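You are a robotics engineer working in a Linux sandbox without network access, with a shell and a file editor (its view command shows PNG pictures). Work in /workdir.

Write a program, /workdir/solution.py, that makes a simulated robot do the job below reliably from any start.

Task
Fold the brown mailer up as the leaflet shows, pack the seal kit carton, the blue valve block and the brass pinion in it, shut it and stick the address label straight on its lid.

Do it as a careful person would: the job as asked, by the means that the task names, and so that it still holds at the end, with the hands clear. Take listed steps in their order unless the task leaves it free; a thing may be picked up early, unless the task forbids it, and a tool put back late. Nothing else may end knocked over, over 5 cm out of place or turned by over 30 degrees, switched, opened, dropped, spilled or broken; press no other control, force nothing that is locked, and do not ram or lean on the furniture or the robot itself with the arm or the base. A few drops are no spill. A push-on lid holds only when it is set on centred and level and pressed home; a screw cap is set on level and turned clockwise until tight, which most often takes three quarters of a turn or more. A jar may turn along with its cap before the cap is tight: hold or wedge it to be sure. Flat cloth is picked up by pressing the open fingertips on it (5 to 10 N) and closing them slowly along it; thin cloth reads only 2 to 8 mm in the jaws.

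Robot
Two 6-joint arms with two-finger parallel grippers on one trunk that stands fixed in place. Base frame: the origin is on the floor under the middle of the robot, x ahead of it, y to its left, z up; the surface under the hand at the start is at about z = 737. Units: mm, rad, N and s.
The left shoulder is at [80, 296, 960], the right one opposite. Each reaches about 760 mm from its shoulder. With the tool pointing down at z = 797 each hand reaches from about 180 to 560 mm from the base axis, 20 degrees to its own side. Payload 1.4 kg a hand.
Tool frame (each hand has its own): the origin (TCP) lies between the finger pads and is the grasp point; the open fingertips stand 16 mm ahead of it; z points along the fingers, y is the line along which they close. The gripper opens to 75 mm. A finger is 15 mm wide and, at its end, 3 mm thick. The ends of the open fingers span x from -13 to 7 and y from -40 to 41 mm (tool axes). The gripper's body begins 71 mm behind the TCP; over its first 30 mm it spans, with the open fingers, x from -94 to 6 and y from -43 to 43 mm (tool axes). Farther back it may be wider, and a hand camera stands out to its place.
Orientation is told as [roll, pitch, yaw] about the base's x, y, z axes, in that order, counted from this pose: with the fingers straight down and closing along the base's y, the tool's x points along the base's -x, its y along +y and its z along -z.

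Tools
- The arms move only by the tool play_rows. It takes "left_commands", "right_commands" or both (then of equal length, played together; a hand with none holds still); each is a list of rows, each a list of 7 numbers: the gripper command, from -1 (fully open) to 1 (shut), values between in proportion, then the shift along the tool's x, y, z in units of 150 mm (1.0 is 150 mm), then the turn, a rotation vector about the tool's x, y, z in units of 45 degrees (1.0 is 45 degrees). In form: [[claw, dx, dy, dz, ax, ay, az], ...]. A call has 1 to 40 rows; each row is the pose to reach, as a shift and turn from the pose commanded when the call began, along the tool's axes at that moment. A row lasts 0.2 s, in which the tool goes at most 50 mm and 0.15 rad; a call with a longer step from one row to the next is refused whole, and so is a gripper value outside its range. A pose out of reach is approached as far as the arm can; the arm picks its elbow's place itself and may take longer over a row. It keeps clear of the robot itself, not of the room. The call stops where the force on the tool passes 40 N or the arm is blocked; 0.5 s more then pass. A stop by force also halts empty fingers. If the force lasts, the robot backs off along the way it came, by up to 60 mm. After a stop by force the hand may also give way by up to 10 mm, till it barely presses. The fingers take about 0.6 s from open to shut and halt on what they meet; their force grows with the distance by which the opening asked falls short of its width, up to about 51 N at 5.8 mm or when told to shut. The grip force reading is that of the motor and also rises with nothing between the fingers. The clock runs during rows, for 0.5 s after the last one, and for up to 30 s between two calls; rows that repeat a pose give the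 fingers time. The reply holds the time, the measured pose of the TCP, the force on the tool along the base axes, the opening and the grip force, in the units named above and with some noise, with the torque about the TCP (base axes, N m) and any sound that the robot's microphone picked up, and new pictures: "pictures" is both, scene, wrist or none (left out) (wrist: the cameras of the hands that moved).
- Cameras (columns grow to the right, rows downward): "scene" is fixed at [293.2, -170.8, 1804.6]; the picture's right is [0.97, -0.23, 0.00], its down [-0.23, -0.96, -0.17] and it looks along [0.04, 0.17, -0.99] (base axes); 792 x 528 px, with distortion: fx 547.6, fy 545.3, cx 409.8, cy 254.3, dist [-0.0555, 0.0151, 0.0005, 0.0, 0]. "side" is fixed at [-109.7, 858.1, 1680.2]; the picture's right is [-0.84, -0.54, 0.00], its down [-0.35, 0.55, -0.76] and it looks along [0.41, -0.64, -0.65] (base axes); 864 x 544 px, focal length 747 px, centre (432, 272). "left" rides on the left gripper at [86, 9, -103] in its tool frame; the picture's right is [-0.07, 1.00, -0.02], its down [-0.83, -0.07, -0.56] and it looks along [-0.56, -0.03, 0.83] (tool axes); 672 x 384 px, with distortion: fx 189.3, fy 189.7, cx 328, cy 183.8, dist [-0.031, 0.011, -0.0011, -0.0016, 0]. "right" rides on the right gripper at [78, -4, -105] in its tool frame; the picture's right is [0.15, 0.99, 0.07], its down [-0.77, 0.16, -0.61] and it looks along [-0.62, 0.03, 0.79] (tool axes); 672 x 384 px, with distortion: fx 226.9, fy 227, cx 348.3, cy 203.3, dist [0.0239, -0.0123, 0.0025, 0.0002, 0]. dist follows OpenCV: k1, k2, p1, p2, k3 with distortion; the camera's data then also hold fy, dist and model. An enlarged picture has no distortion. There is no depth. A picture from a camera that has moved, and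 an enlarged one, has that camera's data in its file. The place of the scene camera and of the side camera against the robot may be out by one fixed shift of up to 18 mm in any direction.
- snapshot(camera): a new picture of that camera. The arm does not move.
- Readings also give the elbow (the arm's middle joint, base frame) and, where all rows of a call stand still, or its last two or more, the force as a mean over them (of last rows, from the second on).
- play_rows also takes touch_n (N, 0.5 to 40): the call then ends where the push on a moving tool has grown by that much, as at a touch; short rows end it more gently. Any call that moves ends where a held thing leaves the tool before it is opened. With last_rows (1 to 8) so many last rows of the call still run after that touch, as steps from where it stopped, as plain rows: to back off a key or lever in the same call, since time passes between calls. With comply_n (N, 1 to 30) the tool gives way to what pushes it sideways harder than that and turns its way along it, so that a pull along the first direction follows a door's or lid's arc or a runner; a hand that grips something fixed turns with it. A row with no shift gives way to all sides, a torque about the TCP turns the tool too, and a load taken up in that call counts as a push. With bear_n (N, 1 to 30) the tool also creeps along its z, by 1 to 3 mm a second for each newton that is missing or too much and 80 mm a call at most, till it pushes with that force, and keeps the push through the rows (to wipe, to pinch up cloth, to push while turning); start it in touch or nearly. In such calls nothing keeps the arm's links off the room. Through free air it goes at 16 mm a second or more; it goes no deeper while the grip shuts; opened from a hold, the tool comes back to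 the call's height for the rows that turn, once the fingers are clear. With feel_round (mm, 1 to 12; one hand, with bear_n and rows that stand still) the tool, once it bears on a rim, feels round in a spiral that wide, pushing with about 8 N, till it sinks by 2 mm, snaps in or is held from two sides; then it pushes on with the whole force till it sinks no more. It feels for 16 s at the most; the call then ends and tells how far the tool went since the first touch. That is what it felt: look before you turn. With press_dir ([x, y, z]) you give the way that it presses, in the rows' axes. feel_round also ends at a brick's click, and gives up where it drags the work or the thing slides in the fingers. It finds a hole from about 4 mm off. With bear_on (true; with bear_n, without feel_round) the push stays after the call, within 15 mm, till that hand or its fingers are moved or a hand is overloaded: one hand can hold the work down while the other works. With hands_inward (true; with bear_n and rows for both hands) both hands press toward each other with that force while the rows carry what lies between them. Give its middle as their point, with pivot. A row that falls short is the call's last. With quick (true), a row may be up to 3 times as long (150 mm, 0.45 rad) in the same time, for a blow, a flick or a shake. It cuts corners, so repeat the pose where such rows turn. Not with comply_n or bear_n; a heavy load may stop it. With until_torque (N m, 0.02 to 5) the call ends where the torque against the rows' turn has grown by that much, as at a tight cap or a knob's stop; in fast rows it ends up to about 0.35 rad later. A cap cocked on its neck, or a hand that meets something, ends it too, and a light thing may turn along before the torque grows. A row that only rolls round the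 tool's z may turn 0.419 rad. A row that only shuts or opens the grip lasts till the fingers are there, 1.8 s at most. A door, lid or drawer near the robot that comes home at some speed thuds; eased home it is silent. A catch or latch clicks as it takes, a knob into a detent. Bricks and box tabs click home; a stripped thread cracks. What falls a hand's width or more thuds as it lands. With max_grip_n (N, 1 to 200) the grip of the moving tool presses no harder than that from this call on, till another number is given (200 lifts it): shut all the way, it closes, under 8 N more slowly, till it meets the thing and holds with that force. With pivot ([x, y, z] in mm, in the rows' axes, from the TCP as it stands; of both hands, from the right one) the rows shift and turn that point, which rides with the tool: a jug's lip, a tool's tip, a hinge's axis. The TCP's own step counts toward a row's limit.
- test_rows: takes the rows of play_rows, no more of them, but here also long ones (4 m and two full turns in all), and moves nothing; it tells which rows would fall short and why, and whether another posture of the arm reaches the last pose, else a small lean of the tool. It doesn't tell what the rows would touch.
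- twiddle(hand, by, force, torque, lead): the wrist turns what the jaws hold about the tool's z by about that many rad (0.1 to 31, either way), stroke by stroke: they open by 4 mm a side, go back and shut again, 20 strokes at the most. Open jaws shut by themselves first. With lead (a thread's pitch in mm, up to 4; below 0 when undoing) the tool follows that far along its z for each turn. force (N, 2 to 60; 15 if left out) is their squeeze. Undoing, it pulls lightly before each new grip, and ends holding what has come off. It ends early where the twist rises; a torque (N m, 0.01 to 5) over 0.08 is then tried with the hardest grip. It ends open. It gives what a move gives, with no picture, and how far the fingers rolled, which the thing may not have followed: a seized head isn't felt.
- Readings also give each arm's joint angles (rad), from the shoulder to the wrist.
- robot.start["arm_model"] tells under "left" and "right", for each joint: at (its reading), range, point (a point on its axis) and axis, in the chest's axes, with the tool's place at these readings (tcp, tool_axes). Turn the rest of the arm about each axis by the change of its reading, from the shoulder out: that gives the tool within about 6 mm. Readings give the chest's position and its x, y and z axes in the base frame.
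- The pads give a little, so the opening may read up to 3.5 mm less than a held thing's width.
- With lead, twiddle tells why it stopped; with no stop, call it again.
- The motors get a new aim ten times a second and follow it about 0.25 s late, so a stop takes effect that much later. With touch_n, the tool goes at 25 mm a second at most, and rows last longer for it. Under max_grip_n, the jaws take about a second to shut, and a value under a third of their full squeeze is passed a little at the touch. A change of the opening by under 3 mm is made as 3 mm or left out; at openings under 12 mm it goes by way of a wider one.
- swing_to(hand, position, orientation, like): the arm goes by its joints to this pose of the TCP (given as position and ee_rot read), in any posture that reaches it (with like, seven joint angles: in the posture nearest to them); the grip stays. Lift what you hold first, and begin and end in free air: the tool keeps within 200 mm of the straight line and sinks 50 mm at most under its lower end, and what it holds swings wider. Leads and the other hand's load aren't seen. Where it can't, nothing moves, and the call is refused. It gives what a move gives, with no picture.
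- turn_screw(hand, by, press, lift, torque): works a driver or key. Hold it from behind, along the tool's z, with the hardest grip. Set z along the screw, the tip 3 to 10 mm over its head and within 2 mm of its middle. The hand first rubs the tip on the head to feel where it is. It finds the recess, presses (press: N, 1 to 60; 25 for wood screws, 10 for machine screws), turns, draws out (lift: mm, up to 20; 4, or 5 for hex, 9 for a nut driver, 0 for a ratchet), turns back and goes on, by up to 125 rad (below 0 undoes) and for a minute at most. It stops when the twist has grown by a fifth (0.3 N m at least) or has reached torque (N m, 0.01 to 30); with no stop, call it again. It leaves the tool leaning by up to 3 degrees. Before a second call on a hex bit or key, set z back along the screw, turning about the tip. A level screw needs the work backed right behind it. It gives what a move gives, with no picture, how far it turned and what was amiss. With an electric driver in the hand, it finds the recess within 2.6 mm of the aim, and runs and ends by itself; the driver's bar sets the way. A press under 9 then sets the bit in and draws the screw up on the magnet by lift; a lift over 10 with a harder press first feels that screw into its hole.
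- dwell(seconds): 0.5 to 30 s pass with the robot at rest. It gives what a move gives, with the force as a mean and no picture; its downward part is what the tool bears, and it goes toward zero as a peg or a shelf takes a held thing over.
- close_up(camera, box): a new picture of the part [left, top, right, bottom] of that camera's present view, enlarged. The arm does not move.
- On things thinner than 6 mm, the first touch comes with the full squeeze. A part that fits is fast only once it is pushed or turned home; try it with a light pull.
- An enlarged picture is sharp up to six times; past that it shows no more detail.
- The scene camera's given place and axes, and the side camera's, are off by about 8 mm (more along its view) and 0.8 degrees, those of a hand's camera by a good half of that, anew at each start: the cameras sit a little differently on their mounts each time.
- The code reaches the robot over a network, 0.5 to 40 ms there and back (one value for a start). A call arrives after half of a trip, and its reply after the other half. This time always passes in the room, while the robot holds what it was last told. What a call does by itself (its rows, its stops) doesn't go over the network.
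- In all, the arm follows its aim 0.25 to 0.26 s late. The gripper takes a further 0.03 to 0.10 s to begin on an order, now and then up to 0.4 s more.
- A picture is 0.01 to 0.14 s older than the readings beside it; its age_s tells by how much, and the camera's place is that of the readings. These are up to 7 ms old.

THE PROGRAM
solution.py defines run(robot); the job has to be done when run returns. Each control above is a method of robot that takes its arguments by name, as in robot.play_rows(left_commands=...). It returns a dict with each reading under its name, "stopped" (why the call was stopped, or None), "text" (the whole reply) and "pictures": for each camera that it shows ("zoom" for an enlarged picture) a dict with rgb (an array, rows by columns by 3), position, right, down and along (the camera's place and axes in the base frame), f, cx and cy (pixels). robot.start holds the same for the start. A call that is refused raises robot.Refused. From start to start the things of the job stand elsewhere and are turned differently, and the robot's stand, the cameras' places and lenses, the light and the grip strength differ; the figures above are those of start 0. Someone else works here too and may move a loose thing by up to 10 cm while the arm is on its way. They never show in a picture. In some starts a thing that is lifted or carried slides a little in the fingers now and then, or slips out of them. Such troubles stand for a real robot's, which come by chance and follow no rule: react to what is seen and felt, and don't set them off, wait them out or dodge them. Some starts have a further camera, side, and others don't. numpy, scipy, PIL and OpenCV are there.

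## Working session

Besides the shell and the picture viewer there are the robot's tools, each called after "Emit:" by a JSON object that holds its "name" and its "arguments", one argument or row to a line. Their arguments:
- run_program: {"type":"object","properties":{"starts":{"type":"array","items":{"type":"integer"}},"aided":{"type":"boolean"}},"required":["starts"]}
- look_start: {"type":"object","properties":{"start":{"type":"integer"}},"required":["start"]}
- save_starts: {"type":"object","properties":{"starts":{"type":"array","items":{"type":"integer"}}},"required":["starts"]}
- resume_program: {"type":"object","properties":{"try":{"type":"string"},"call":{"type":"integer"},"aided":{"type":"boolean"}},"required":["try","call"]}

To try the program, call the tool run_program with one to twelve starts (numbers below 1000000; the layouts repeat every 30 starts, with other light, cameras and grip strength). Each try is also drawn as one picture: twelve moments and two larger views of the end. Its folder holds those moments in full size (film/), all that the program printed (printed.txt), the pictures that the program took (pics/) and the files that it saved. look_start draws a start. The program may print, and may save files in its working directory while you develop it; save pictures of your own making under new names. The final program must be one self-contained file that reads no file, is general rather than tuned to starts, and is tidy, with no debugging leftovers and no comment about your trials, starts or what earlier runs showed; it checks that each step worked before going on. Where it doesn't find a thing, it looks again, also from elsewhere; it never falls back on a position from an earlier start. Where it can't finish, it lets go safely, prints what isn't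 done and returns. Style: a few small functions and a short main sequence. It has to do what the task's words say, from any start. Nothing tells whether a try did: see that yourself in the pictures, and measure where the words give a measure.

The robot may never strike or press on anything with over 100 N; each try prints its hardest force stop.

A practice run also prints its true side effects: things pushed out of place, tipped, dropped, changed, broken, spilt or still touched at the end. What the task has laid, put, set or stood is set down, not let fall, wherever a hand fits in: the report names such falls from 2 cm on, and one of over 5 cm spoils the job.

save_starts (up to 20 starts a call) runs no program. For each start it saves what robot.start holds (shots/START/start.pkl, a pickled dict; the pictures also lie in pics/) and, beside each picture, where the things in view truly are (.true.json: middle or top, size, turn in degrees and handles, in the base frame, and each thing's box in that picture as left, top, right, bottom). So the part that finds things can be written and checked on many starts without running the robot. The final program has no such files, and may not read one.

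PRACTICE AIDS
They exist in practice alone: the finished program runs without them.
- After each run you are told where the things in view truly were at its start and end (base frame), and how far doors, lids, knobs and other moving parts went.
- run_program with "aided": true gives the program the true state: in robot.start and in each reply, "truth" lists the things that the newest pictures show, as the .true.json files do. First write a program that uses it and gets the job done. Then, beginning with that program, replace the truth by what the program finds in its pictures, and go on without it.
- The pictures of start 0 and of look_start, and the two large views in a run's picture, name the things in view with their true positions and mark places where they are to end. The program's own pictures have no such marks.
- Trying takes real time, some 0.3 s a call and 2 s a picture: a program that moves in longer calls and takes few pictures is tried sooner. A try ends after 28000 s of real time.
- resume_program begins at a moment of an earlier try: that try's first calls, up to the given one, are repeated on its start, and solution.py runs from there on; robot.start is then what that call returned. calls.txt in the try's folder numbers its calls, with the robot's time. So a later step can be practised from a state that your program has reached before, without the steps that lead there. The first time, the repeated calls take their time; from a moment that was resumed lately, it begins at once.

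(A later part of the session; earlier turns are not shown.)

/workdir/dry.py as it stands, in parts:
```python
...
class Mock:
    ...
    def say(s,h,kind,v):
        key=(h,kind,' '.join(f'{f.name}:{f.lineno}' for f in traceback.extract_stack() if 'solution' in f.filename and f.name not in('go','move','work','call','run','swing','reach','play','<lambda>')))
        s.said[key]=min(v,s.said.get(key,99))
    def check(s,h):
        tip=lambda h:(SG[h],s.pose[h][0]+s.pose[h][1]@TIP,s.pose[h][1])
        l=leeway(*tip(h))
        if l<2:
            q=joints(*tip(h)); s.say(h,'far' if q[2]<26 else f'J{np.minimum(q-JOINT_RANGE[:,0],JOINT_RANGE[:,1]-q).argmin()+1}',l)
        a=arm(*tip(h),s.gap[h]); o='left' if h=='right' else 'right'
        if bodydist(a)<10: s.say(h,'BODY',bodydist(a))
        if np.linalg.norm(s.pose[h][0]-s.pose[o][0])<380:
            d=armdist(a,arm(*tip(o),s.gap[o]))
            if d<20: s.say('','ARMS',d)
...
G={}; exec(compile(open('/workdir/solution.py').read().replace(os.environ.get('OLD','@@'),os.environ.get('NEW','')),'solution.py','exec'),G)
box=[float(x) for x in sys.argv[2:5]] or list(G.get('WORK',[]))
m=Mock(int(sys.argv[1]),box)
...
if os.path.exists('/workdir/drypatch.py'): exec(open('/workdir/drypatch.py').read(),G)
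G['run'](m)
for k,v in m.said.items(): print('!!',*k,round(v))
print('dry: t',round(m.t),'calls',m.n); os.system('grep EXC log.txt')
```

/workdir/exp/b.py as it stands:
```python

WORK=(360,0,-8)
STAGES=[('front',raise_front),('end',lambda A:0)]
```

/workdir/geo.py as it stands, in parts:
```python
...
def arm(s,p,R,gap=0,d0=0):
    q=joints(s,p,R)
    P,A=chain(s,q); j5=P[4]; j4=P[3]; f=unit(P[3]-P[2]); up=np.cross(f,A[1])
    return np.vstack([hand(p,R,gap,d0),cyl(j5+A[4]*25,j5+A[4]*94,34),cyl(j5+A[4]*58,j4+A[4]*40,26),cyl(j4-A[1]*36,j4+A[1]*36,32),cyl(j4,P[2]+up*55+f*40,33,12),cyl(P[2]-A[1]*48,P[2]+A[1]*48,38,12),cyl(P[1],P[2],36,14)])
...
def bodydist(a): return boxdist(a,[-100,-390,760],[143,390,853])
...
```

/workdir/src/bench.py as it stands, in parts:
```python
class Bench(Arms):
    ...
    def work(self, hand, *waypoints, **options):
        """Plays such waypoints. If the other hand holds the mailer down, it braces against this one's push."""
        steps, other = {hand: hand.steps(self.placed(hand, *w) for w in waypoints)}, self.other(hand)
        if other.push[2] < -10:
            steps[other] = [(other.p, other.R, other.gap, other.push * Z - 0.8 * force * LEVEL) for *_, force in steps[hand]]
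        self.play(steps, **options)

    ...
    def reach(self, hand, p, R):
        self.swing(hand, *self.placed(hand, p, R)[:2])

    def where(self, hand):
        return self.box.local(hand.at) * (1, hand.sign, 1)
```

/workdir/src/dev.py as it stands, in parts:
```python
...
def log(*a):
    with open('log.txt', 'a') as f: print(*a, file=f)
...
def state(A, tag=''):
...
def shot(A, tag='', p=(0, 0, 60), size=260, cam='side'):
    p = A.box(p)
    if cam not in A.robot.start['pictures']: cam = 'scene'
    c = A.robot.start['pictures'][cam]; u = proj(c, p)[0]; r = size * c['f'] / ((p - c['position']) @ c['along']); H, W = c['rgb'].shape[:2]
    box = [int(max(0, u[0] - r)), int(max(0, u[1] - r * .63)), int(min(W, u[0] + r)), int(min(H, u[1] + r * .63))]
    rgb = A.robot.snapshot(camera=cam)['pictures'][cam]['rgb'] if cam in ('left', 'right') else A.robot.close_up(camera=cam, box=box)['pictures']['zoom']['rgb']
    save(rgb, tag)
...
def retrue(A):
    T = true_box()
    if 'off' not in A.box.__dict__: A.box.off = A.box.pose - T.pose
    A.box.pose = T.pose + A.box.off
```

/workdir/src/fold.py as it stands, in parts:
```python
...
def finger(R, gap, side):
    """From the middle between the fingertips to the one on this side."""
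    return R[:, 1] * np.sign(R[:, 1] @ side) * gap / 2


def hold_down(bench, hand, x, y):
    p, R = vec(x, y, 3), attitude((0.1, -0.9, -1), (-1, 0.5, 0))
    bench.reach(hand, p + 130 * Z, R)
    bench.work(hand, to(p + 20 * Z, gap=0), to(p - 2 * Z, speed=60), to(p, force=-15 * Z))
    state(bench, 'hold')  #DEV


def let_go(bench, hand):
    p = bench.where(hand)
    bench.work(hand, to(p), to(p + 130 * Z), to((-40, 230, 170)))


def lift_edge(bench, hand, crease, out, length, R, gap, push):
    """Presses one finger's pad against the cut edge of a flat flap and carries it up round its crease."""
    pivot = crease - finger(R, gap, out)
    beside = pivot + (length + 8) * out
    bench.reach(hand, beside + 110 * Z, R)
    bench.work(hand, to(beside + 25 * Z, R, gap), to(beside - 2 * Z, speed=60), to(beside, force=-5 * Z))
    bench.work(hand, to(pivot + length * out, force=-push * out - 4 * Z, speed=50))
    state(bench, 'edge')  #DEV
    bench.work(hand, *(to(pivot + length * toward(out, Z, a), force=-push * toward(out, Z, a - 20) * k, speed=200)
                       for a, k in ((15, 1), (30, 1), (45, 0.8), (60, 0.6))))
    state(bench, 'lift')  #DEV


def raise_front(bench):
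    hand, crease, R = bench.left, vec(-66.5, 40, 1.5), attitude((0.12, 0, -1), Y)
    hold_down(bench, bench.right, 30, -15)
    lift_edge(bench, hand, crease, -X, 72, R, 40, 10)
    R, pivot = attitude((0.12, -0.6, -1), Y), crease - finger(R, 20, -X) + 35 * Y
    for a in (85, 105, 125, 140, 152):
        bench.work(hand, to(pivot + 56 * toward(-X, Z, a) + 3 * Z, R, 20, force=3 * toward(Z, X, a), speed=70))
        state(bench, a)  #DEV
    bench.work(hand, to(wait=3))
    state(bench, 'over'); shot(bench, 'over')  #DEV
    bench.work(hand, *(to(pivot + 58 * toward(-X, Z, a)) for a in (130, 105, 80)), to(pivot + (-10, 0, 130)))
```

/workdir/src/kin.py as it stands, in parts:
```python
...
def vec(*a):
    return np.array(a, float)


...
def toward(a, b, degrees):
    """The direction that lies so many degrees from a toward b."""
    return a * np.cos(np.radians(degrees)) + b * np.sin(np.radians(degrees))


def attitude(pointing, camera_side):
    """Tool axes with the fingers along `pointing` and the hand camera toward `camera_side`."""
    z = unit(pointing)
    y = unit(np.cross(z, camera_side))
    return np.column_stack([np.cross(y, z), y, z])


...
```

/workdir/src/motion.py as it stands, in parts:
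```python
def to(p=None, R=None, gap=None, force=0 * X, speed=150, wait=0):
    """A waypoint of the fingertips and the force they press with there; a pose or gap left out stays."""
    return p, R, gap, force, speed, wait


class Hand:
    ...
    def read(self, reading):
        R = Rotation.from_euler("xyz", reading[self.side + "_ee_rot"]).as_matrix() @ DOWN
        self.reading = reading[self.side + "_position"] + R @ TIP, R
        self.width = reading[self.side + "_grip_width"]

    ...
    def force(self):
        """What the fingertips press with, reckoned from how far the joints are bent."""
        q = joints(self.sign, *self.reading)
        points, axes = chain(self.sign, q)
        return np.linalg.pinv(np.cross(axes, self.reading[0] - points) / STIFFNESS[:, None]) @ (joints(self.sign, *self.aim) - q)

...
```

```bash
cd /workdir && cat > exp/t.py <<'E'

def test(A):
    hand, crease = A.left, vec(-66.5, 40, 0)
    hold_down(A, A.right, 30,-15)
    A.reach(hand, crease + (-50,0,110), attitude(-Z,Y))
    out=-X; gap=30; length=72
    for tilt,lean,F,dz in [(.12,0,9,0),(0.03,0,9,0),(.25,0,9,0),(.4,0,9,0),(.12,-.3,9,0),(.12,-.12,9,0),(.12,.1,9,0),(.12,0,6,0),(.25,0,6,0),(.12,0,9,0)]:
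        R=attitude((tilt,lean,-1),Y); retrue(A); gap=30 if tilt>.1 else 75; 
        if tilt<.1: R=attitude((.07,lean,-1),Y)
        else: gap=max(30,6/tilt)
        pivot = crease - finger(R, gap, out)
        beside = pivot + (length + 8) * out
        A.work(hand, to(beside + 12 * Z, R, gap), to(beside - 3 * Z, speed=60), to(beside-3*Z, force=-4 * Z)); z0=(A.where(hand)-pivot)[2]
        A.work(hand, to(pivot + length * out-3*Z, force=-F * out - 4 * Z, speed=50)); w=A.where(hand)-pivot; f=hand.force@A.box.R
        A.work(hand, to(pivot + length * toward(out, Z, 16), force=-F * out, speed=200))
        log(tilt,lean,F,'z0',round(z0,1),'edge',w,f,'up',A.where(hand)-pivot,hand.force@A.box.R,'FW',TRUTH['brown mailer front wall']['now'])
        A.work(hand, to(pivot + length * toward(out, Z, 16)),to(beside+20*Z))
STAGES=[('front',test),('end',lambda A:0)]
WORK=(360,0,-8)
E
./mk exp/t.py from=018_start0:front; python3 dry.py 0
```

```text
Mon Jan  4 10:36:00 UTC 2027
resume 018_start0 call 41
!!  ARMS test:613 16
!!  ARMS test:614 14
!! left BODY test:612 0
!! left BODY test:616 0
dry: t 48 calls 43
```

```bash
cd /workdir && sed -i 's/(.4,0,9,0),//' exp/t.py && ./mk exp/t.py from=018_start0:front; python3 dry.py 0
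```

```text
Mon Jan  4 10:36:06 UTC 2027
resume 018_start0 call 41
!!  ARMS test:613 16
!!  ARMS test:614 14
!! left BODY test:612 7
dry: t 44 calls 39
```

Emit:
{"name": "resume_program", "arguments": {
  "try": "018_start0",
  "call": 41,
  "aided": true
}}

```text
start 0: the program ran to its end; ended at 47 s after 13 calls; force stops 0; side effects: sp box is still touched; picture: runs/028_start0/film.png
truly, at the start (base frame, mm): brown mailer middle [382.0, 15.0, 739.0], turned -96.0 degrees; seal kit carton middle [328.0, 345.0, 746.0], turned 45.0 degrees; brown mailer inside top [386.0, 15.0, 740.0], turned -96.0 degrees; blue valve block middle [481.0, 296.0, 745.0], turned -13.0 degrees; brass pinion middle [250.0, 260.0, 745.0], turned 61.0 degrees; address label middle [371.0, -345.0, 812.0], turned -84.0 degrees; label feeder middle [406.0, -342.0, 775.0], turned -84.0 degrees; brown mailer left front ear middle [297.0, 161.0, 739.0], turned to -0.0 degrees (shut 90.0, open 0.0); brown mailer left inner wall middle [408.0, 238.0, 739.0], turned to 0.0 degrees (shut 90.0, open 0.0); brown mailer left wall top middle [403.0, 199.0, 739.0], turned to 0.0 degrees (shut 90.0, open 0.0); brown mailer left outer wall middle [399.0, 160.0, 739.0], turned to 0.0 degrees (shut 90.0, open 0.0); brown mailer right inner wall middle [357.0, -207.0, 739.0], turned to 0.0 degrees (shut 90.0, open 0.0); brown mailer right wall top middle [362.0, -168.0, 739.0], turned to 0.0 degrees (shut 90.0, open 0.0); brown mailer front wall middle [280.0, 27.0, 739.0], turned to 0.0 degrees (shut 90.0, open 0.0); brown mailer left back ear middle [499.0, 138.0, 739.0], turned to 0.0 degrees (shut 90.0, open 0.0); brown mailer right outer wall middle [366.0, -129.0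, 739.0], turned to -0.0 degrees (shut 90.0, open 0.0)
truly, at the end (base frame, mm): brown mailer middle [368.0, 0.0, 739.0], turned -98.0 degrees; seal kit carton middle [328.0, 345.0, 746.0], turned 45.0 degrees; brown mailer inside top [372.0, 0.0, 740.0], turned -98.0 degrees; blue valve block middle [481.0, 296.0, 745.0], turned -13.0 degrees; brass pinion middle [250.0, 260.0, 745.0], turned 61.0 degrees; address label middle [371.0, -345.0, 812.0], turned -84.0 degrees; brown mailer front wall middle [267.0, 15.0, 739.0], turned to -0.0 degrees (shut 90.0, open 0.0); brown mailer back wall middle [471.0, -14.0, 739.0], turned to 0.0 degrees (shut 90.0, open 0.0); brown mailer left front ear middle [287.0, 149.0, 739.0], turned to 0.0 degrees (shut 90.0, open 0.0); brown mailer left outer wall middle [389.0, 144.0, 739.0], turned to 0.0 degrees (shut 90.0, open 0.0); brown mailer right outer wall middle [348.0, -143.0, 739.0], turned to -0.0 degrees (shut 90.0, open 0.0); brown mailer left back ear middle [488.0, 120.0, 739.0], turned to 0.0 degrees (shut 90.0, open 0.0); brown mailer right back ear middle [450.0, -148.0, 739.0], turned to 0.0 degrees (shut 90.0, open 0.0); brown mailer lid middle [571.0, -29.0, 739.0], turned to -0.0 degrees (shut 90.0, open 0.0); brown mailer right front ear middle [248.0, -119.0, 739.0], turned to 0.0 degrees (shut 90.0, open 0.0); brown mailer left wall top middle [395.0, 183.0, 739.0], turned to 0.0 degrees (shut 90.0, open 0.0)
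truly, parts that move: brown mailer left front ear turns from 90 (shut) to 0 (open) degrees: -0 at the start, -0 to -0 on the way, 0 at the end; brown mailer left inner wall turns from 90 (shut) to 0 (open) degrees: 0 at the start, 0 to 0 on the way, -0 at the end; brown mailer left wall top turns from 90 (shut) to 0 (open) degrees: 0 at the start, 0 to 0 on the way, 0 at the end; brown mailer left outer wall turns from 90 (shut) to 0 (open) degrees: 0 at the start, 0 to 0 on the way, 0 at the end; brown mailer right inner wall turns from 90 (shut) to 0 (open) degrees: 0 at the start, 0 to 0 on the way, -0 at the end; brown mailer right wall top turns from 90 (shut) to 0 (open) degrees: 0 at the start, 0 to 0.1 on the way, 0.1 at the end; brown mailer front wall turns from 90 (shut) to 0 (open) degrees: 0 at the start, 0 to 11.7 on the way, -0 at the end; brown mailer left back ear turns from 90 (shut) to 0 (open) degrees: 0 at the start, 0 to 0 on the way, 0 at the end
```

```bash
cd /workdir && ./last 1 2 672
```

```text
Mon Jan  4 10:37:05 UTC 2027
== runs/028_start0
== front call 41
[hold] 35 l=(-172,404,201 e -9,-7,0 w75 F0.3,-0.2,1.4 N1) r=(29,12,0 e 1,3,3 w0 F0.0,0.9,-14.6 N15) box=366,1,739,-8,0
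0.12 0 9 z0 -2.2 edge [-68.1  -1.5  -1.6] [ 8.2  0.2 -4.3] up [-66.4  -1.9  13.6] [ 7.4 -0.5  4.7] FW 11.7
0.03 0 9 z0 -2.2 edge [-70.1  -1.3  -1.6] [ 8.2  0.3 -4.2] up [-67.9  -1.1  12.2] [ 7.7 -0.7  4.8] FW 10.7
EXC Failed('a pose was out of reach') ['test:612', 'work:433', 'play:194', 'note:173']
[exc] 48 l=(-129,39,14 e 0,0,0 w30 F0.0,0.0,0.0 N3) r=(26,12,0 e 0,0,0 w0 F0.0,0.0,0.0 N14) box=368,0,739,-8,0
left hand out of reach, approached as far as the arm can: row 3 (row 3: the arm would meet the robot's body; short by 9.0 mm and 0.017 rad)
```

```bash
cd /workdir && sed -i 's/in \[(.12,0,9,0).*\]:$/in [(.1,-.3,9,0),(.1,-.15,9,0),(.1,.1,9,0),(.1,0,6,0),(.1,0,4,0),(.1,-.05,9,0),(.1,0,9,0)]:/; s/if tilt<.1: R/if tilt<.09: R/' exp/t.py && ./mk exp/t.py from=018_start0:front
```

```text
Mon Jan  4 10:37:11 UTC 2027
resume 018_start0 call 41
```

Emit:
{"name": "resume_program", "arguments": {
  "try": "018_start0",
  "call": 41,
  "aided": true
}}

```text
start 0: the program ran to its end; ended at 50 s after 14 calls; force stops 0; side effects: sp box is still touched; sp box front is still touched; picture: runs/029_start0/film.png
truly, at the start (base frame, mm): brown mailer middle [382.0, 15.0, 739.0], turned -96.0 degrees; seal kit carton middle [328.0, 345.0, 746.0], turned 45.0 degrees; brown mailer inside top [386.0, 15.0, 740.0], turned -96.0 degrees; blue valve block middle [481.0, 296.0, 745.0], turned -13.0 degrees; brass pinion middle [250.0, 260.0, 745.0], turned 61.0 degrees; address label middle [371.0, -345.0, 812.0], turned -84.0 degrees; label feeder middle [406.0, -342.0, 775.0], turned -84.0 degrees; brown mailer left front ear middle [297.0, 161.0, 739.0], turned to -0.0 degrees (shut 90.0, open 0.0); brown mailer left inner wall middle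 [408.0, 238.0, 739.0], turned to 0.0 degrees (shut 90.0, open 0.0); brown mailer left wall top middle [403.0, 199.0, 739.0], turned to 0.0 degrees (shut 90.0, open 0.0); brown mailer left outer wall middle [399.0, 160.0, 739.0], turned to 0.0 degrees (shut 90.0, open 0.0); brown mailer right inner wall middle [357.0, -207.0, 739.0], turned to 0.0 degrees (shut 90.0, open 0.0); brown mailer right wall top middle [362.0, -168.0, 739.0], turned to 0.0 degrees (shut 90.0, open 0.0); brown mailer front wall middle [280.0, 27.0, 739.0], turned to 0.0 degrees (shut 90.0, open 0.0); brown mailer left back ear middle [499.0, 138.0, 739.0], turned to 0.0 degrees (shut 90.0, open 0.0); brown mailer right outer wall middle [366.0, -129.0, 739.0], turned to -0.0 degrees (shut 90.0, open 0.0)
truly, at the end (base frame, mm): brown mailer middle [369.0, 0.0, 739.0], turned -98.0 degrees; seal kit carton middle [328.0, 345.0, 746.0], turned 45.0 degrees; brown mailer inside top [373.0, 0.0, 740.0], turned -98.0 degrees; blue valve block middle [481.0, 296.0, 745.0], turned -13.0 degrees; brass pinion middle [250.0, 260.0, 745.0], turned 61.0 degrees; address label middle [371.0, -345.0, 812.0], turned -84.0 degrees; brown mailer front wall middle [267.0, 15.0, 739.0], turned to 0.0 degrees (shut 90.0, open 0.0); brown mailer back wall middle [471.0, -15.0, 739.0], turned to 0.0 degrees (shut 90.0, open 0.0); brown mailer left front ear middle [288.0, 149.0, 739.0], turned to 0.0 degrees (shut 90.0, open 0.0); brown mailer left outer wall middle [390.0, 144.0, 739.0], turned to 0.0 degrees (shut 90.0, open 0.0); brown mailer right outer wall middle [348.0, -143.0, 739.0], turned to 0.0 degrees (shut 90.0, open 0.0); brown mailer left back ear middle [489.0, 119.0, 739.0], turned to 0.0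 degrees (shut 90.0, open 0.0); brown mailer right back ear middle [450.0, -148.0, 739.0], turned to 0.0 degrees (shut 90.0, open 0.0); brown mailer right front ear middle [249.0, -118.0, 739.0], turned to 0.0 degrees (shut 90.0, open 0.0); brown mailer lid middle [571.0, -29.0, 739.0], turned to -0.0 degrees (shut 90.0, open 0.0); brown mailer left wall top middle [396.0, 183.0, 739.0], turned to 0.0 degrees (shut 90.0, open 0.0)
truly, parts that move: brown mailer left front ear turns from 90 (shut) to 0 (open) degrees: -0 at the start, -0 to -0 on the way, 0 at the end; brown mailer left inner wall turns from 90 (shut) to 0 (open) degrees: 0 at the start, 0 to 0 on the way, -0 at the end; brown mailer left wall top turns from 90 (shut) to 0 (open) degrees: 0 at the start, 0 to 0 on the way, 0 at the end; brown mailer left outer wall turns from 90 (shut) to 0 (open) degrees: 0 at the start, 0 to 0 on the way, 0 at the end; brown mailer right inner wall turns from 90 (shut) to 0 (open) degrees: 0 at the start, 0 to 0 on the way, -0 at the end; brown mailer right wall top turns from 90 (shut) to 0 (open) degrees: 0 at the start, 0 to 0.1 on the way, 0.1 at the end; brown mailer front wall turns from 90 (shut) to 0 (open) degrees: 0 at the start, 0 to 10.8 on the way, 0 at the end; brown mailer left back ear turns from 90 (shut) to 0 (open) degrees: 0 at the start, 0 to 0 on the way, 0 at the end
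```

```bash
cd /workdir && ./last 1 2 672
```

```text
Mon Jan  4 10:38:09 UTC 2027
== runs/029_start0
== front call 41
[hold] 35 l=(-172,404,201 e -9,-7,0 w75 F0.3,-0.2,1.4 N1) r=(29,12,0 e 1,3,3 w0 F0.0,0.9,-14.6 N15) box=366,1,739,-8,0
0.1 -0.3 9 z0 -0.1 edge [-68.3  -0.9   1.2] [ 8.6 -0.3 -6.9] up [-50.5  -4.6  21. ] [5.4 0.2 4.4] FW -0.0
0.1 -0.15 9 z0 -1.3 edge [-68.4  -1.3  -0.1] [ 8.   0.3 -5. ] up [-65.9  -1.4  13.7] [7.3 0.1 5.7] FW 10.8
EXC Failed('a pose was out of reach') ['test:613', 'work:433', 'play:194', 'note:173']
[exc] 50 l=(-107,38,2 e 0,0,0 w61 F0.0,0.0,0.0 N13) r=(19,12,-2 e 0,0,0 w0 F0.0,0.0,0.0 N15) box=369,0,739,-8,0
left hand out of reach, approached as far as the arm can: row 3 (row 3: the arm would meet the other arm; short by 7.0 mm and 0.017 rad)
```

```bash
cd /workdir && python3 - <<'E'
s=open('src/fold.py').read()
s=s.replace("to(beside - 2 * Z, speed=60), to(beside, force=-5 * Z))\n    bench.work(hand, to(pivot + length * out, force","to(beside - 3 * Z, speed=60), to(force=-4 * Z))\n    bench.work(hand, to(pivot + length * out - 3 * Z, force")
s=s.replace("vec(-66.5, 40, 1.5), attitude((0.12, 0, -1), Y)","vec(-66.5, 50, 0), attitude((0.13, -0.06, -1), Y)").replace("72, R, 40, 10)","72, R, 46, 9)").replace("+ 35 * Y","+ 28 * Y").replace("force=-15 * Z","force=-18 * Z").replace("30, -15)","35, -10)")
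open('src/fold.py','w').write(s)
E
sed -i 's/0.8 \* force \* LEVEL/0.65 * force * LEVEL/' src/bench.py; sed -i 's/if bodydist(a)<10/if bodydist(a)<30/' dry.py; ./mk exp/b.py from=018_start0:front && python3 dry.py 0
```

```text
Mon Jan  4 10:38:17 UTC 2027
resume 018_start0 call 41
!! left BODY raise_front:504 lift_edge:493 26
dry: t 19 calls 14
```

Emit:
{"name": "resume_program", "arguments": {
  "try": "018_start0",
  "call": 41,
  "aided": true
}}

```text
start 0: the program ran to its end; ended at 52 s after 14 calls; force stops 0; side effects: sp box is still touched; picture: runs/030_start0/film.png
truly, at the start (base frame, mm): brown mailer middle [382.0, 15.0, 739.0], turned -96.0 degrees; seal kit carton middle [328.0, 345.0, 746.0], turned 45.0 degrees; brown mailer inside top [386.0, 15.0, 740.0], turned -96.0 degrees; blue valve block middle [481.0, 296.0, 745.0], turned -13.0 degrees; brass pinion middle [250.0, 260.0, 745.0], turned 61.0 degrees; address label middle [371.0, -345.0, 812.0], turned -84.0 degrees; label feeder middle [406.0, -342.0, 775.0], turned -84.0 degrees; brown mailer left front ear middle [297.0, 161.0, 739.0], turned to -0.0 degrees (shut 90.0, open 0.0); brown mailer left inner wall middle [408.0, 238.0, 739.0], turned to 0.0 degrees (shut 90.0, open 0.0); brown mailer left wall top middle [403.0, 199.0, 739.0], turned to 0.0 degrees (shut 90.0, open 0.0); brown mailer left outer wall middle [399.0, 160.0, 739.0], turned to 0.0 degrees (shut 90.0, open 0.0); brown mailer right inner wall middle [357.0, -207.0, 739.0], turned to 0.0 degrees (shut 90.0, open 0.0); brown mailer right wall top middle [362.0, -168.0, 739.0], turned to 0.0 degrees (shut 90.0, open 0.0); brown mailer front wall middle [280.0, 27.0, 739.0],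 turned to 0.0 degrees (shut 90.0, open 0.0); brown mailer left back ear middle [499.0, 138.0, 739.0], turned to 0.0 degrees (shut 90.0, open 0.0); brown mailer right outer wall middle [366.0, -129.0, 739.0], turned to -0.0 degrees (shut 90.0, open 0.0)
truly, at the end (base frame, mm): brown mailer middle [369.0, 0.0, 739.0], turned -99.0 degrees; seal kit carton middle [328.0, 345.0, 746.0], turned 45.0 degrees; brown mailer inside top [373.0, 0.0, 740.0], turned -99.0 degrees; blue valve block middle [481.0, 296.0, 745.0], turned -13.0 degrees; brass pinion middle [250.0, 260.0, 745.0], turned 61.0 degrees; address label middle [371.0, -345.0, 812.0], turned -84.0 degrees; brown mailer back wall middle [471.0, -15.0, 739.0], turned to 0.0 degrees (shut 90.0, open 0.0); brown mailer front wall middle [267.0, 16.0, 739.0], turned to 1.0 degrees (shut 90.0, open 0.0); brown mailer right outer wall middle [347.0, -143.0, 739.0], turned to 0.0 degrees (shut 90.0, open 0.0); brown mailer right back ear middle [449.0, -148.0, 739.0], turned to 0.0 degrees (shut 90.0, open 0.0); brown mailer left front ear middle [289.0, 149.0, 739.0], turned to 0.0 degrees (shut 90.0, open 0.0); brown mailer left outer wall middle [391.0, 144.0, 739.0], turned to 0.0 degrees (shut 90.0, open 0.0); brown mailer left back ear middle [490.0, 119.0, 739.0], turned to 0.0 degrees (shut 90.0, open 0.0); brown mailer lid middle [571.0, -30.0, 739.0], turned to -0.0 degrees (shut 90.0, open 0.0); brown mailer right wall top middle [341.0, -182.0, 739.0], turned to 0.0 degrees (shut 90.0, open 0.0); brown mailer left wall top middle [397.0, 183.0, 739.0], turned to 0.0 degrees (shut 90.0, open 0.0)
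truly, parts that move: brown mailer left front ear turns from 90 (shut) to 0 (open) degrees: -0 at the start, -0 to -0 on the way, 0 at the end; brown mailer left inner wall turns from 90 (shut) to 0 (open) degrees: 0 at the start, 0 to 0 on the way, -0 at the end; brown mailer left wall top turns from 90 (shut) to 0 (open) degrees: 0 at the start, 0 to 0 on the way, 0 at the end; brown mailer left outer wall turns from 90 (shut) to 0 (open) degrees: 0 at the start, 0 to 0 on the way, 0 at the end; brown mailer right inner wall turns from 90 (shut) to 0 (open) degrees: 0 at the start, 0 to 0 on the way, -0 at the end; brown mailer right wall top turns from 90 (shut) to 0 (open) degrees: 0 at the start, 0 to 0.1 on the way, 0 at the end; brown mailer front wall turns from 90 (shut) to 0 (open) degrees: 0 at the start, 0 to 1 on the way, 1 at the end; brown mailer left back ear turns from 90 (shut) to 0 (open) degrees: 0 at the start, 0 to 0 on the way, 0 at the end
```

```bash
cd /workdir && ./last 1 2 672
```

```text
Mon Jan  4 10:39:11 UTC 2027
== runs/030_start0
== front call 41
[hold] 36 l=(-172,404,201 e -9,-7,0 w75 F0.3,-0.2,1.4 N1) r=(34,6,-1 e 1,4,4 w0 F-0.1,1.0,-17.5 N17) box=366,1,739,-8,0
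[edge] 40 l=(-112,47,2 e -4,3,-2 w47 F7.9,0.8,-4.0 N13) r=(28,6,-2 e 7,4,5 w0 F-5.6,0.7,-17.2 N17)
[lift] 42 l=(-58,46,67 e -22,4,-1 w46 F-0.5,0.1,0.6 N3) r=(30,5,-2 e 5,5,5 w0 F-2.7,0.5,-17.3 N17) box=369,0,739,-9,0
[85] 43 l=(-36,74,70 e -26,4,-10 w20 F0.0,-0.4,0.5 N4) r=(32,6,-1 e 3,4,4 w0 F-1.8,0.7,-17.5 N18)
[105] 44 l=(-21,76,65 e -21,2,-7 w20 F-0.5,0.0,0.6 N5)
[125] 45 l=(-10,78,53 e -15,-0,-3 w20 F-0.2,-0.0,0.2 N4)
[140] 46 l=(-6,80,39 e -8,-2,1 w20 F-0.4,-0.1,0.4 N4)
[152] 47 l=(-4,81,26 e -3,-3,4 w20 F-0.0,0.1,0.6 N6)
[over] 51 l=(-7,78,27 e -1,-0,4 w20 F-0.9,0.6,2.8 N1)
[front done] 52 l=(-68,78,130 e 2,0,2 w20 F-0.2,0.7,1.1 N4)
== end call 55
[end done] 52 
```

```bash
cd /workdir && python3 - <<'E'
s=open('dry.py').read()
s=s.replace("        if bodydist(a)<30","        low=arm(*tip(h),s.gap[h],45)[:,2].min()-s.z\n        if low<19: s.say(h,'LOW',low)\n        if bodydist(a)<25")
open('dry.py','w').write(s)
s=open('src/fold.py').read()
s=s[:s.index('def lift_edge')]+'''def lift_edge(bench, hand, crease, out, length, R, angle):
    """Presses one finger's pad against the cut edge of a flap that lies flat and carries it up round its crease."""
    pivot = crease - finger(R, 50, out)
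    beside = pivot + (length + 8) * out
    bench.reach(hand, beside + 110 * Z, R)
    bench.work(hand, to(beside + 25 * Z, R, 50), to(beside - 3 * Z, speed=60), to(force=-4 * Z))
    bench.work(hand, to(pivot + length * out - 3 * Z, force=-7 * out - 3 * Z, speed=30))
    state(bench, 'edge')  #DEV
    bench.work(hand, *(to(pivot + length * toward(out, Z, a), force=-7 * toward(out, Z, a - 20), speed=80)
                       for a in np.arange(angle, 5, -12)[::-1]))
    state(bench, 'lift')  #DEV


def ear_grip(end, wall, ear, slant, along=44, out=38):
    """The pose for pinching an ear at the front (-1) or back (1) end, with its wall and itself folded that far."""
    up, inward = toward(end * X, Z, wall), toward(Z, -end * X, wall)
    way = toward(Y, inward, ear)
    return vec(66.5 * end, 105, 1.5) + along * up + out * way, attitude(-toward(way, up, slant), -end * up)


def raise_front(bench):
    hand = bench.left
    hold_down(bench, bench.right, -45, 10)
    lift_edge(bench, hand, vec(-95, 105, 0), Y, 61.6, attitude((0.05, -0.2, -1), -X), 42)
    bench.work(hand, to(bench.where(hand)), to((-100, 165, 50)))
    state(bench, 'rel')  #DEV
    R = ear_grip(-1, 0, 38, 10)[1]
    bench.work(hand, to((-110, 185, 35), R, 24), to((-108, 149, 12), speed=60), to(*ear_grip(-1, 0, 36, 10), speed=40), to(gap=0, wait=0.6))
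    state(bench, 'pinch')  #DEV
    bench.work(hand, *(to(*ear_grip(-1, a, 42, 10)) for a in (10, 20, 30, 40)), to(wait=1))
    state(bench, 'up'); shot(bench, 'up')  #DEV
    bench.work(hand, to(*ear_grip(-1, 16, 38, 10)), to(gap=24, wait=0.4), to(*ear_grip(-1, 16, 38, 10, out=110)))


def bend_front(bench):
    hand, crease, R = bench.left, vec(-66.5, 70, 0), attitude((0.1, -0.1, -1), Y)
    let_go(bench, bench.right)
    hold_down(bench, bench.right, 20, 0)
    lift_edge(bench, hand, crease, -X, 69, R, 60)
    R, pivot = attitude((0.12, -0.6, -1), Y), crease - finger(R, 20, -X) + 8 * Y
    for a in (85, 105, 125, 140, 152):
        bench.work(hand, to(pivot + 56 * toward(-X, Z, a) + 3 * Z, R, 20, force=3 * toward(Z, X, a), speed=70))
        state(bench, a)  #DEV
    bench.work(hand, to(wait=3))
    state(bench, 'over'); shot(bench, 'over')  #DEV
    bench.work(hand, *(to(pivot + 58 * toward(-X, Z, a)) for a in (130, 105, 80)), to(pivot + (-10, 0, 130)))
'''
open('src/fold.py','w').write(s)
E
sed -i "s/('front',raise_front),/('front',raise_front),('bend',bend_front),/" exp/b.py; ./mk exp/b.py from=018_start0:front && python3 dry.py 0
```

```text
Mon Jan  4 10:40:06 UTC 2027
resume 018_start0 call 41
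!! right LOW raise_front:510 hold_down:479 -21
!! right BODY raise_front:510 hold_down:479 2
!! right LOW raise_front:511 lift_edge:493 -21
!! right BODY raise_front:511 lift_edge:493 2
!! right LOW raise_front:511 lift_edge:494 -18
!! right BODY raise_front:511 lift_edge:494 6
!! right LOW raise_front:511 lift_edge:496 -15
!! right BODY raise_front:511 lift_edge:496 10
!! right LOW raise_front:512 -21
!! right BODY raise_front:512 2
!! right LOW raise_front:515 -21
!! right BODY raise_front:515 2
!! left BODY raise_front:515 5
!! left LOW raise_front:515 16
!! left BODY raise_front:517 15
!! right LOW raise_front:517 -21
!! right BODY raise_front:517 2
!! right LOW raise_front:519 -21
!! right BODY raise_front:519 2
!! right LOW bend_front:524 let_go:485 -34
!! right BODY bend_front:524 let_go:485 0
!! right LOW bend_front:525 hold_down:479 -30
!! right LOW bend_front:526 lift_edge:493 -30
!! right LOW bend_front:526 lift_edge:494 -31
!! right LOW bend_front:526 lift_edge:496 -31
!! right LOW bend_front:529 -30
!! right LOW bend_front:531 -30
!! right LOW bend_front:533 -30
dry: t 43 calls 26
```

```bash
cd /workdir && python3 - <<'E'
s=open('dry.py').read()
s=s.replace("        low=arm(*tip(h),s.gap[h],45)[:,2].min()-s.z\n        if low<19: s.say(h,'LOW',low)\n","")
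s=s.replace("G['run'](m)","""_row=G['Hand'].row
def row(h,p,R,gap,force):
    low=arm(h.sign,p,R,gap,45)[:,2].min()-m.z
    if low<19: m.say(h.side,'LOW',low)
    return _row(h,p,R,gap,force)
G['Hand'].row=row
G['run'](m)""").replace("'play','<lambda>'","'play','<lambda>','<listcomp>','<dictcomp>'")
s=s.replace("for k,v in m.said.items(): print('!!',*k,round(v))","""out={}
for k,v in m.said.items(): out.setdefault(k[:2],[]).append(f"{k[2].replace(' ','>')}={round(v)}")
for k,v in out.items(): print('!!',*k,*v[:8])""")
open('dry.py','w').write(s)
s=open('src/fold.py').read()
s=s.replace("attitude((0.1, -0.9, -1), (-1, 0.5, 0))","attitude((0, -0.6, -1), Y)").replace("to(p + 20 * Z, gap=0)","to(p + 20 * Z, gap=66)")
s=s.replace("bench.right, -45, 10)","bench.right, -22, 70)").replace("    let_go(bench, bench.right)\n    hold_down(bench, bench.right, 20, 0)\n","")
s=s.replace("38, 10","38, 0").replace("36, 10","36, 0").replace("42, 10","42, 0").replace("(-110, 185, 35)","(-110, 185, 38)").replace("(-108, 149, 12)","(-110, 152, 15)")
open('src/fold.py','w').write(s)
E
./mk exp/b.py from=018_start0:front && python3 dry.py 0 366 0 -8
```

```text
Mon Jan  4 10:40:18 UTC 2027
resume 018_start0 call 41
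!! left LOW raise_front:517=4 raise_front:519=9
dry: t 36 calls 23
```

```bash
cd /workdir && sed -i 's/38, 0)/38, 4)/; s/38, 0,/38, 4,/; s/36, 0)/36, 4)/; s/42, 0)) for a in (10, 20, 30, 40)/45, 4)) for a in (8, 16, 24, 32)/' src/fold.py && ./mk exp/b.py from=018_start0:front && python3 dry.py 0 366 0 -8
```

```text
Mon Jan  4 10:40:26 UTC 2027
resume 018_start0 call 41
!! left BODY raise_front:515=25
dry: t 35 calls 23
```

Emit:
{"name": "resume_program", "arguments": {
  "try": "018_start0",
  "call": 41,
  "aided": true
}}

```text
start 0: the program ran to its end; ended at 69 s after 23 calls; force stops 0; side effects: sp box is still touched; picture: runs/031_start0/film.png
truly, at the start (base frame, mm): brown mailer middle [382.0, 15.0, 739.0], turned -96.0 degrees; seal kit carton middle [328.0, 345.0, 746.0], turned 45.0 degrees; brown mailer inside top [386.0, 15.0, 740.0], turned -96.0 degrees; blue valve block middle [481.0, 296.0, 745.0], turned -13.0 degrees; brass pinion middle [250.0, 260.0, 745.0], turned 61.0 degrees; address label middle [371.0, -345.0, 812.0], turned -84.0 degrees; label feeder middle [406.0, -342.0, 775.0], turned -84.0 degrees; brown mailer left front ear middle [297.0, 161.0, 739.0], turned to -0.0 degrees (shut 90.0, open 0.0); brown mailer left inner wall middle [408.0, 238.0, 739.0], turned to 0.0 degrees (shut 90.0, open 0.0); brown mailer left wall top middle [403.0, 199.0, 739.0], turned to 0.0 degrees (shut 90.0, open 0.0); brown mailer left outer wall middle [399.0, 160.0, 739.0], turned to 0.0 degrees (shut 90.0, open 0.0); brown mailer right inner wall middle [357.0, -207.0, 739.0], turned to 0.0 degrees (shut 90.0, open 0.0); brown mailer right wall top middle [362.0, -168.0, 739.0], turned to 0.0 degrees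 (shut 90.0, open 0.0); brown mailer front wall middle [280.0, 27.0, 739.0], turned to 0.0 degrees (shut 90.0, open 0.0); brown mailer left back ear middle [499.0, 138.0, 739.0], turned to 0.0 degrees (shut 90.0, open 0.0); brown mailer right outer wall middle [366.0, -129.0, 739.0], turned to -0.0 degrees (shut 90.0, open 0.0)
truly, at the end (base frame, mm): brown mailer middle [377.0, -4.0, 739.0], turned -104.0 degrees; seal kit carton middle [328.0, 345.0, 746.0], turned 45.0 degrees; brown mailer inside top [381.0, -5.0, 740.0], turned -104.0 degrees; blue valve block middle [481.0, 296.0, 745.0], turned -13.0 degrees; brass pinion middle [250.0, 260.0, 745.0], turned 61.0 degrees; address label middle [371.0, -345.0, 812.0], turned -84.0 degrees; brown mailer right outer wall middle [343.0, -145.0, 739.0], turned to 0.0 degrees (shut 90.0, open 0.0); brown mailer right front ear middle [256.0, -113.0, 763.0], turned to -1.2 degrees (shut 90.0, open 0.0); brown mailer right wall top middle [333.0, -183.0, 739.0], turned to 0.1 degrees (shut 90.0, open 0.0); brown mailer front wall middle [287.0, 18.0, 764.0], turned to 44.7 degrees (shut 90.0, open 0.0); brown mailer left front ear middle [327.0, 145.0, 771.0], turned to 21.3 degrees (shut 90.0, open 0.0); brown mailer right back ear middle [444.0, -159.0, 739.0], turned to 0.0 degrees (shut 90.0, open 0.0); brown mailer right inner wall middle [324.0, -222.0, 739.0], turned to -0.0 degrees (shut 90.0, open 0.0); brown mailer back wall middle [477.0, -28.0, 739.0], turned to 0.0 degrees (shut 90.0, open 0.0); brown mailer left outer wall middle [411.0, 137.0, 739.0], turned to 0.0 degrees (shut 90.0, open 0.0); brown mailer left wall top middle [421.0, 176.0, 739.0], turned to 0.0 degrees (shut 90.0, open 0.0)
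truly, parts that move: brown mailer left front ear turns from 90 (shut) to 0 (open) degrees: -0 at the start, -0 to 44.6 on the way, 21.3 at the end; brown mailer left inner wall turns from 90 (shut) to 0 (open) degrees: 0 at the start, 0 to 0 on the way, -0 at the end; brown mailer left wall top turns from 90 (shut) to 0 (open) degrees: 0 at the start, 0 to 0 on the way, 0 at the end; brown mailer left outer wall turns from 90 (shut) to 0 (open) degrees: 0 at the start, 0 to 0 on the way, 0 at the end; brown mailer right inner wall turns from 90 (shut) to 0 (open) degrees: 0 at the start, 0 to 0 on the way, -0 at the end; brown mailer right wall top turns from 90 (shut) to 0 (open) degrees: 0 at the start, 0 to 0.1 on the way, 0.1 at the end; brown mailer front wall turns from 90 (shut) to 0 (open) degrees: 0 at the start, 0 to 79.7 on the way, 44.7 at the end; brown mailer left back ear turns from 90 (shut) to 0 (open) degrees: 0 at the start, 0 to 0 on the way, 0 at the end
```

```bash
cd /workdir && ./last 1 2 672
```

```text
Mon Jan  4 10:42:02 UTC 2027
== runs/031_start0
== front call 41
[hold] 36 l=(-172,404,201 e -9,-7,0 w75 F0.3,-0.2,1.4 N1) r=(-23,-73,2 e 1,3,1 w65 F0.2,1.2,-18.9 N19) box=366,1,739,-8,0
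[edge] 40 l=(-94,139,5 e -1,3,-3 w50 F-0.3,-6.2,-4.8 N6) r=(-24,-70,3 e 2,-0,-0 w65 F0.3,5.4,-18.8 N17)
[lift] 41 l=(-94,125,44 e -1,1,2 w50 F-0.2,-5.4,-0.5 N9) LFE=39
[rel] 42 l=(-98,164,49 e -2,1,1 w50 F-0.1,-0.0,0.6 N1) r=(-24,-73,2 e 2,3,1 w65 F0.2,1.1,-19.0 N17) LFE=14
[pinch] 47 l=(-110,137,24 e -1,-1,-1 w2 F0.6,-2.4,-1.6 N2) LFE=36
[up] 50 l=(-89,133,48 e -1,-1,-1 w2 F-0.6,-0.4,-0.0 N3) FW=31 LFE=45
[front done] 53 l=(-92,191,78 e 2,1,1 w24 F0.2,1.3,1.0 N3) FW=13 LFE=21
== bend call 52
[edge] 57 l=(-110,68,1 e -1,2,-2 w51 F6.5,0.4,-4.0 N9) r=(-29,-74,1 e 7,4,2 w65 F-4.1,0.6,-18.4 N16) FW=8
[lift] 59 l=(-72,70,55 e -4,-0,8 w50 F3.0,0.1,2.0 N6) r=(-27,-73,2 e 5,3,1 w65 F-3.1,1.0,-18.8 N18) box=369,0,739,-9,0 FW=59
[85] 60 l=(-64,72,60 e 3,6,0 w20 F3.6,1.4,1.1 N2) r=(-25,-74,1 e 3,4,2 w65 F-1.7,1.1,-18.7 N19) FW=77
[105] 61 l=(-56,78,55 e 14,0,3 w20 F4.1,0.6,-0.8 N10) box=373,-1,739,-11,0 RFE=-4
[125] 62 l=(-47,79,50 e 23,-1,0 w20 F5.2,-0.8,-6.1 N14) r=(-23,-74,2 e 1,4,1 w65 F-1.4,1.3,-19.1 N18) box=377,-4,739,-14,0 FW=80
[140] 63 l=(-47,79,49 e 34,-1,-9 w21 F6.7,-3.2,-14.6 N21)
[152] 64 l=(-48,78,48 e 41,0,-18 w21 F7.5,-4.9,-21.6 N28)
[over] 67 
[bend done] 69 l=(-67,78,128 e 1,-0,3 w20 F-0.2,1.1,1.9 N4) FW=45 RFE=-1
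== end call 64
[end done] 69 
```

```bash
cd /workdir && python3 - <<'E'
s=open('src/fold.py').read()
s=s.replace('''    bench.reach(hand, p + 130 * Z, R)
    bench.work(hand, to(p + 20 * Z, gap=66)''','''    if hand.push.any():
        bench.work(hand, to(bench.where(hand)), to(bench.where(hand) + 20 * Z))
    else:
        bench.reach(hand, p + 130 * Z, R)
    bench.work(hand, to(p + 20 * Z, gap=60)''')
s=s.replace('''    lift_edge(bench, hand, crease, -X, 69''','''    hold_down(bench, bench.right, 50, 70)
    lift_edge(bench, hand, crease, -X, 69''').replace("-22, 70","-25, 70")
open('src/fold.py','w').write(s)
E
./mk exp/b.py from=031_start0:bend && python3 dry.py 0 366 0 -8
```

```text
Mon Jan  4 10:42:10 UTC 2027
resume 031_start0 call 52
!! left BODY raise_front:518=25
!! right LOW bend_front:527>hold_down:479=-1
dry: t 39 calls 25
```

Emit:
{"name": "resume_program", "arguments": {
  "try": "031_start0",
  "call": 52,
  "aided": true
}}

```text
start 0: the program ran to its end; ended at 73 s after 14 calls; force stops 0; side effects: sp box is still touched; sp box back is still touched; picture: runs/032_start0/film.png
truly, at the start (base frame, mm): brown mailer middle [382.0, 15.0, 739.0], turned -96.0 degrees; seal kit carton middle [328.0, 345.0, 746.0], turned 45.0 degrees; brown mailer inside top [386.0, 15.0, 740.0], turned -96.0 degrees; blue valve block middle [481.0, 296.0, 745.0], turned -13.0 degrees; brass pinion middle [250.0, 260.0, 745.0], turned 61.0 degrees; address label middle [371.0, -345.0, 812.0], turned -84.0 degrees; label feeder middle [406.0, -342.0, 775.0], turned -84.0 degrees; brown mailer left front ear middle [297.0, 161.0, 739.0], turned to -0.0 degrees (shut 90.0, open 0.0); brown mailer left inner wall middle [408.0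, 238.0, 739.0], turned to 0.0 degrees (shut 90.0, open 0.0); brown mailer left wall top middle [403.0, 199.0, 739.0], turned to 0.0 degrees (shut 90.0, open 0.0); brown mailer left outer wall middle [399.0, 160.0, 739.0], turned to 0.0 degrees (shut 90.0, open 0.0); brown mailer right inner wall middle [357.0, -207.0, 739.0], turned to 0.0 degrees (shut 90.0, open 0.0); brown mailer right wall top middle [362.0, -168.0, 739.0], turned to 0.0 degrees (shut 90.0, open 0.0); brown mailer front wall middle [280.0, 27.0, 739.0], turned to 0.0 degrees (shut 90.0, open 0.0); brown mailer left back ear middle [499.0, 138.0, 739.0], turned to 0.0 degrees (shut 90.0, open 0.0); brown mailer right outer wall middle [366.0, -129.0, 739.0], turned to -0.0 degrees (shut 90.0, open 0.0)
truly, at the end (base frame, mm): brown mailer middle [383.0, 6.0, 739.0], turned -106.0 degrees; seal kit carton middle [328.0, 345.0, 746.0], turned 45.0 degrees; brown mailer inside top [387.0, 5.0, 740.0], turned -106.0 degrees; blue valve block middle [481.0, 296.0, 745.0], turned -13.0 degrees; brass pinion middle [250.0, 260.0, 745.0], turned 61.0 degrees; address label middle [371.0, -345.0, 812.0], turned -84.0 degrees; brown mailer right back ear middle [444.0, -151.0, 739.0], turned to 0.0 degrees (shut 90.0, open 0.0); brown mailer right outer wall middle [344.0, -133.0, 739.0], turned to 0.0 degrees (shut 90.0, open 0.0); brown mailer back wall middle [482.0, -22.0, 739.0], turned to -0.0 degrees (shut 90.0, open 0.0); brown mailer right wall top middle [333.0, -172.0, 739.0], turned to 0.1 degrees (shut 90.0, open 0.0); brown mailer left front ear middle [341.0, 156.0, 772.0], turned to 21.3 degrees (shut 90.0, open 0.0); brown mailer front wall middle [296.0, 31.0, 766.0], turned to 48.4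 degrees (shut 90.0, open 0.0); brown mailer right front ear middle [260.0, -99.0, 765.0], turned to 0.0 degrees (shut 90.0, open 0.0); brown mailer right inner wall middle [322.0, -210.0, 739.0], turned to -0.0 degrees (shut 90.0, open 0.0); brown mailer right lid wing middle [547.0, -169.0, 739.0], turned to 0.0 degrees (shut 90.0, open 0.0); brown mailer lid middle [580.0, -49.0, 739.0], turned to 0.0 degrees (shut 90.0, open 0.0)
truly, parts that move: brown mailer left front ear turns from 90 (shut) to 0 (open) degrees: -0 at the start, -0 to 44.6 on the way, 21.3 at the end; brown mailer left inner wall turns from 90 (shut) to 0 (open) degrees: 0 at the start, 0 to 0 on the way, -0 at the end; brown mailer left wall top turns from 90 (shut) to 0 (open) degrees: 0 at the start, 0 to 0 on the way, 0 at the end; brown mailer left outer wall turns from 90 (shut) to 0 (open) degrees: 0 at the start, 0 to 0 on the way, 0 at the end; brown mailer right inner wall turns from 90 (shut) to 0 (open) degrees: 0 at the start, 0 to 0 on the way, -0 at the end; brown mailer right wall top turns from 90 (shut) to 0 (open) degrees: 0 at the start, 0 to 0.1 on the way, 0.1 at the end; brown mailer front wall turns from 90 (shut) to 0 (open) degrees: 0 at the start, 0 to 87.4 on the way, 48.4 at the end; brown mailer left back ear turns from 90 (shut) to 0 (open) degrees: 0 at the start, 0 to 0 on the way, 0 at the end
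```

```bash
cd /workdir && ./last 1 2 672
```

```text
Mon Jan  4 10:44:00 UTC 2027
== runs/032_start0
== bend call 52
[hold] 56 l=(-92,191,78 e 2,1,1 w24 F0.2,0.8,0.5 N1) r=(47,-71,1 e 3,1,2 w59 F0.1,0.7,-17.6 N20) box=366,1,739,-8,0 FW=13 LFE=21
[edge] 60 l=(-107,68,2 e -4,2,-3 w50 F5.9,0.0,-3.8 N11) r=(41,-71,0 e 9,1,3 w59 F-4.3,0.3,-17.4 N16) box=368,2,739,-9,0 FW=8
[lift] 62 l=(-74,73,53 e -2,-3,10 w50 F2.7,-0.5,3.1 N9) r=(43,-73,0 e 7,3,3 w59 F-3.2,0.5,-17.8 N18) box=372,3,739,-10,1 FW=53
[85] 64 l=(-64,78,58 e 2,-0,2 w20 F3.0,-0.0,1.4 N4) r=(46,-74,0 e 4,4,3 w59 F-1.8,0.6,-17.7 N16) box=381,6,739,-15,0 FW=65
[105] 64 l=(-50,80,56 e 8,-2,2 w20 F3.4,-0.2,-0.9 N8) r=(48,-72,1 e 2,2,2 w59 F-1.8,0.6,-17.7 N17) box=383,6,739,-16,0 FW=74
[125] 66 l=(-34,79,50 e 10,-1,-0 w20 F3.7,-0.7,-4.2 N9) FW=86
[140] 66 l=(-32,80,35 e 19,-2,5 w20 F3.4,-0.1,-2.6 N11)
[152] 67 l=(-32,82,23 e 25,-4,7 w20 F3.4,-0.2,-2.8 N7)
[over] 71 
[bend done] 73 l=(-67,79,128 e 0,-1,3 w20 F-0.3,0.9,1.8 N3) FW=48
== end call 66
[end done] 73 
```

```bash
cd /workdir && python3 - <<'E'
s=open('src/fold.py').read()
s=s.replace('''def hold_down(bench, hand, x, y):
    p, R = vec(x, y, 3), attitude((0, -0.6, -1), Y)
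''','''def hold_down(bench, hand, x, y, R=attitude((0, -0.6, -1), Y), gap=60):
    p = vec(x, y, 3)
''').replace("to(p + 20 * Z, gap=60)","to(p + 20 * Z, R, gap)")
s=s.replace("hold_down(bench, bench.right, 50, 70)","hold_down(bench, bench.right, 25, -20, attitude((0.1, -0.9, -1), (-1, 0.6, 0)), 0)").replace("vec(-66.5, 70, 0)","vec(-66.5, 55, 0)")
open('src/fold.py','w').write(s)
E
./mk exp/b.py from=031_start0:bend && python3 dry.py 0 366 0 -8
```

```text
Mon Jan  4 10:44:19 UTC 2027
resume 031_start0 call 52
!! left BODY raise_front:518=25
!! right LOW bend_front:527>hold_down:479=-1
dry: t 40 calls 25
```

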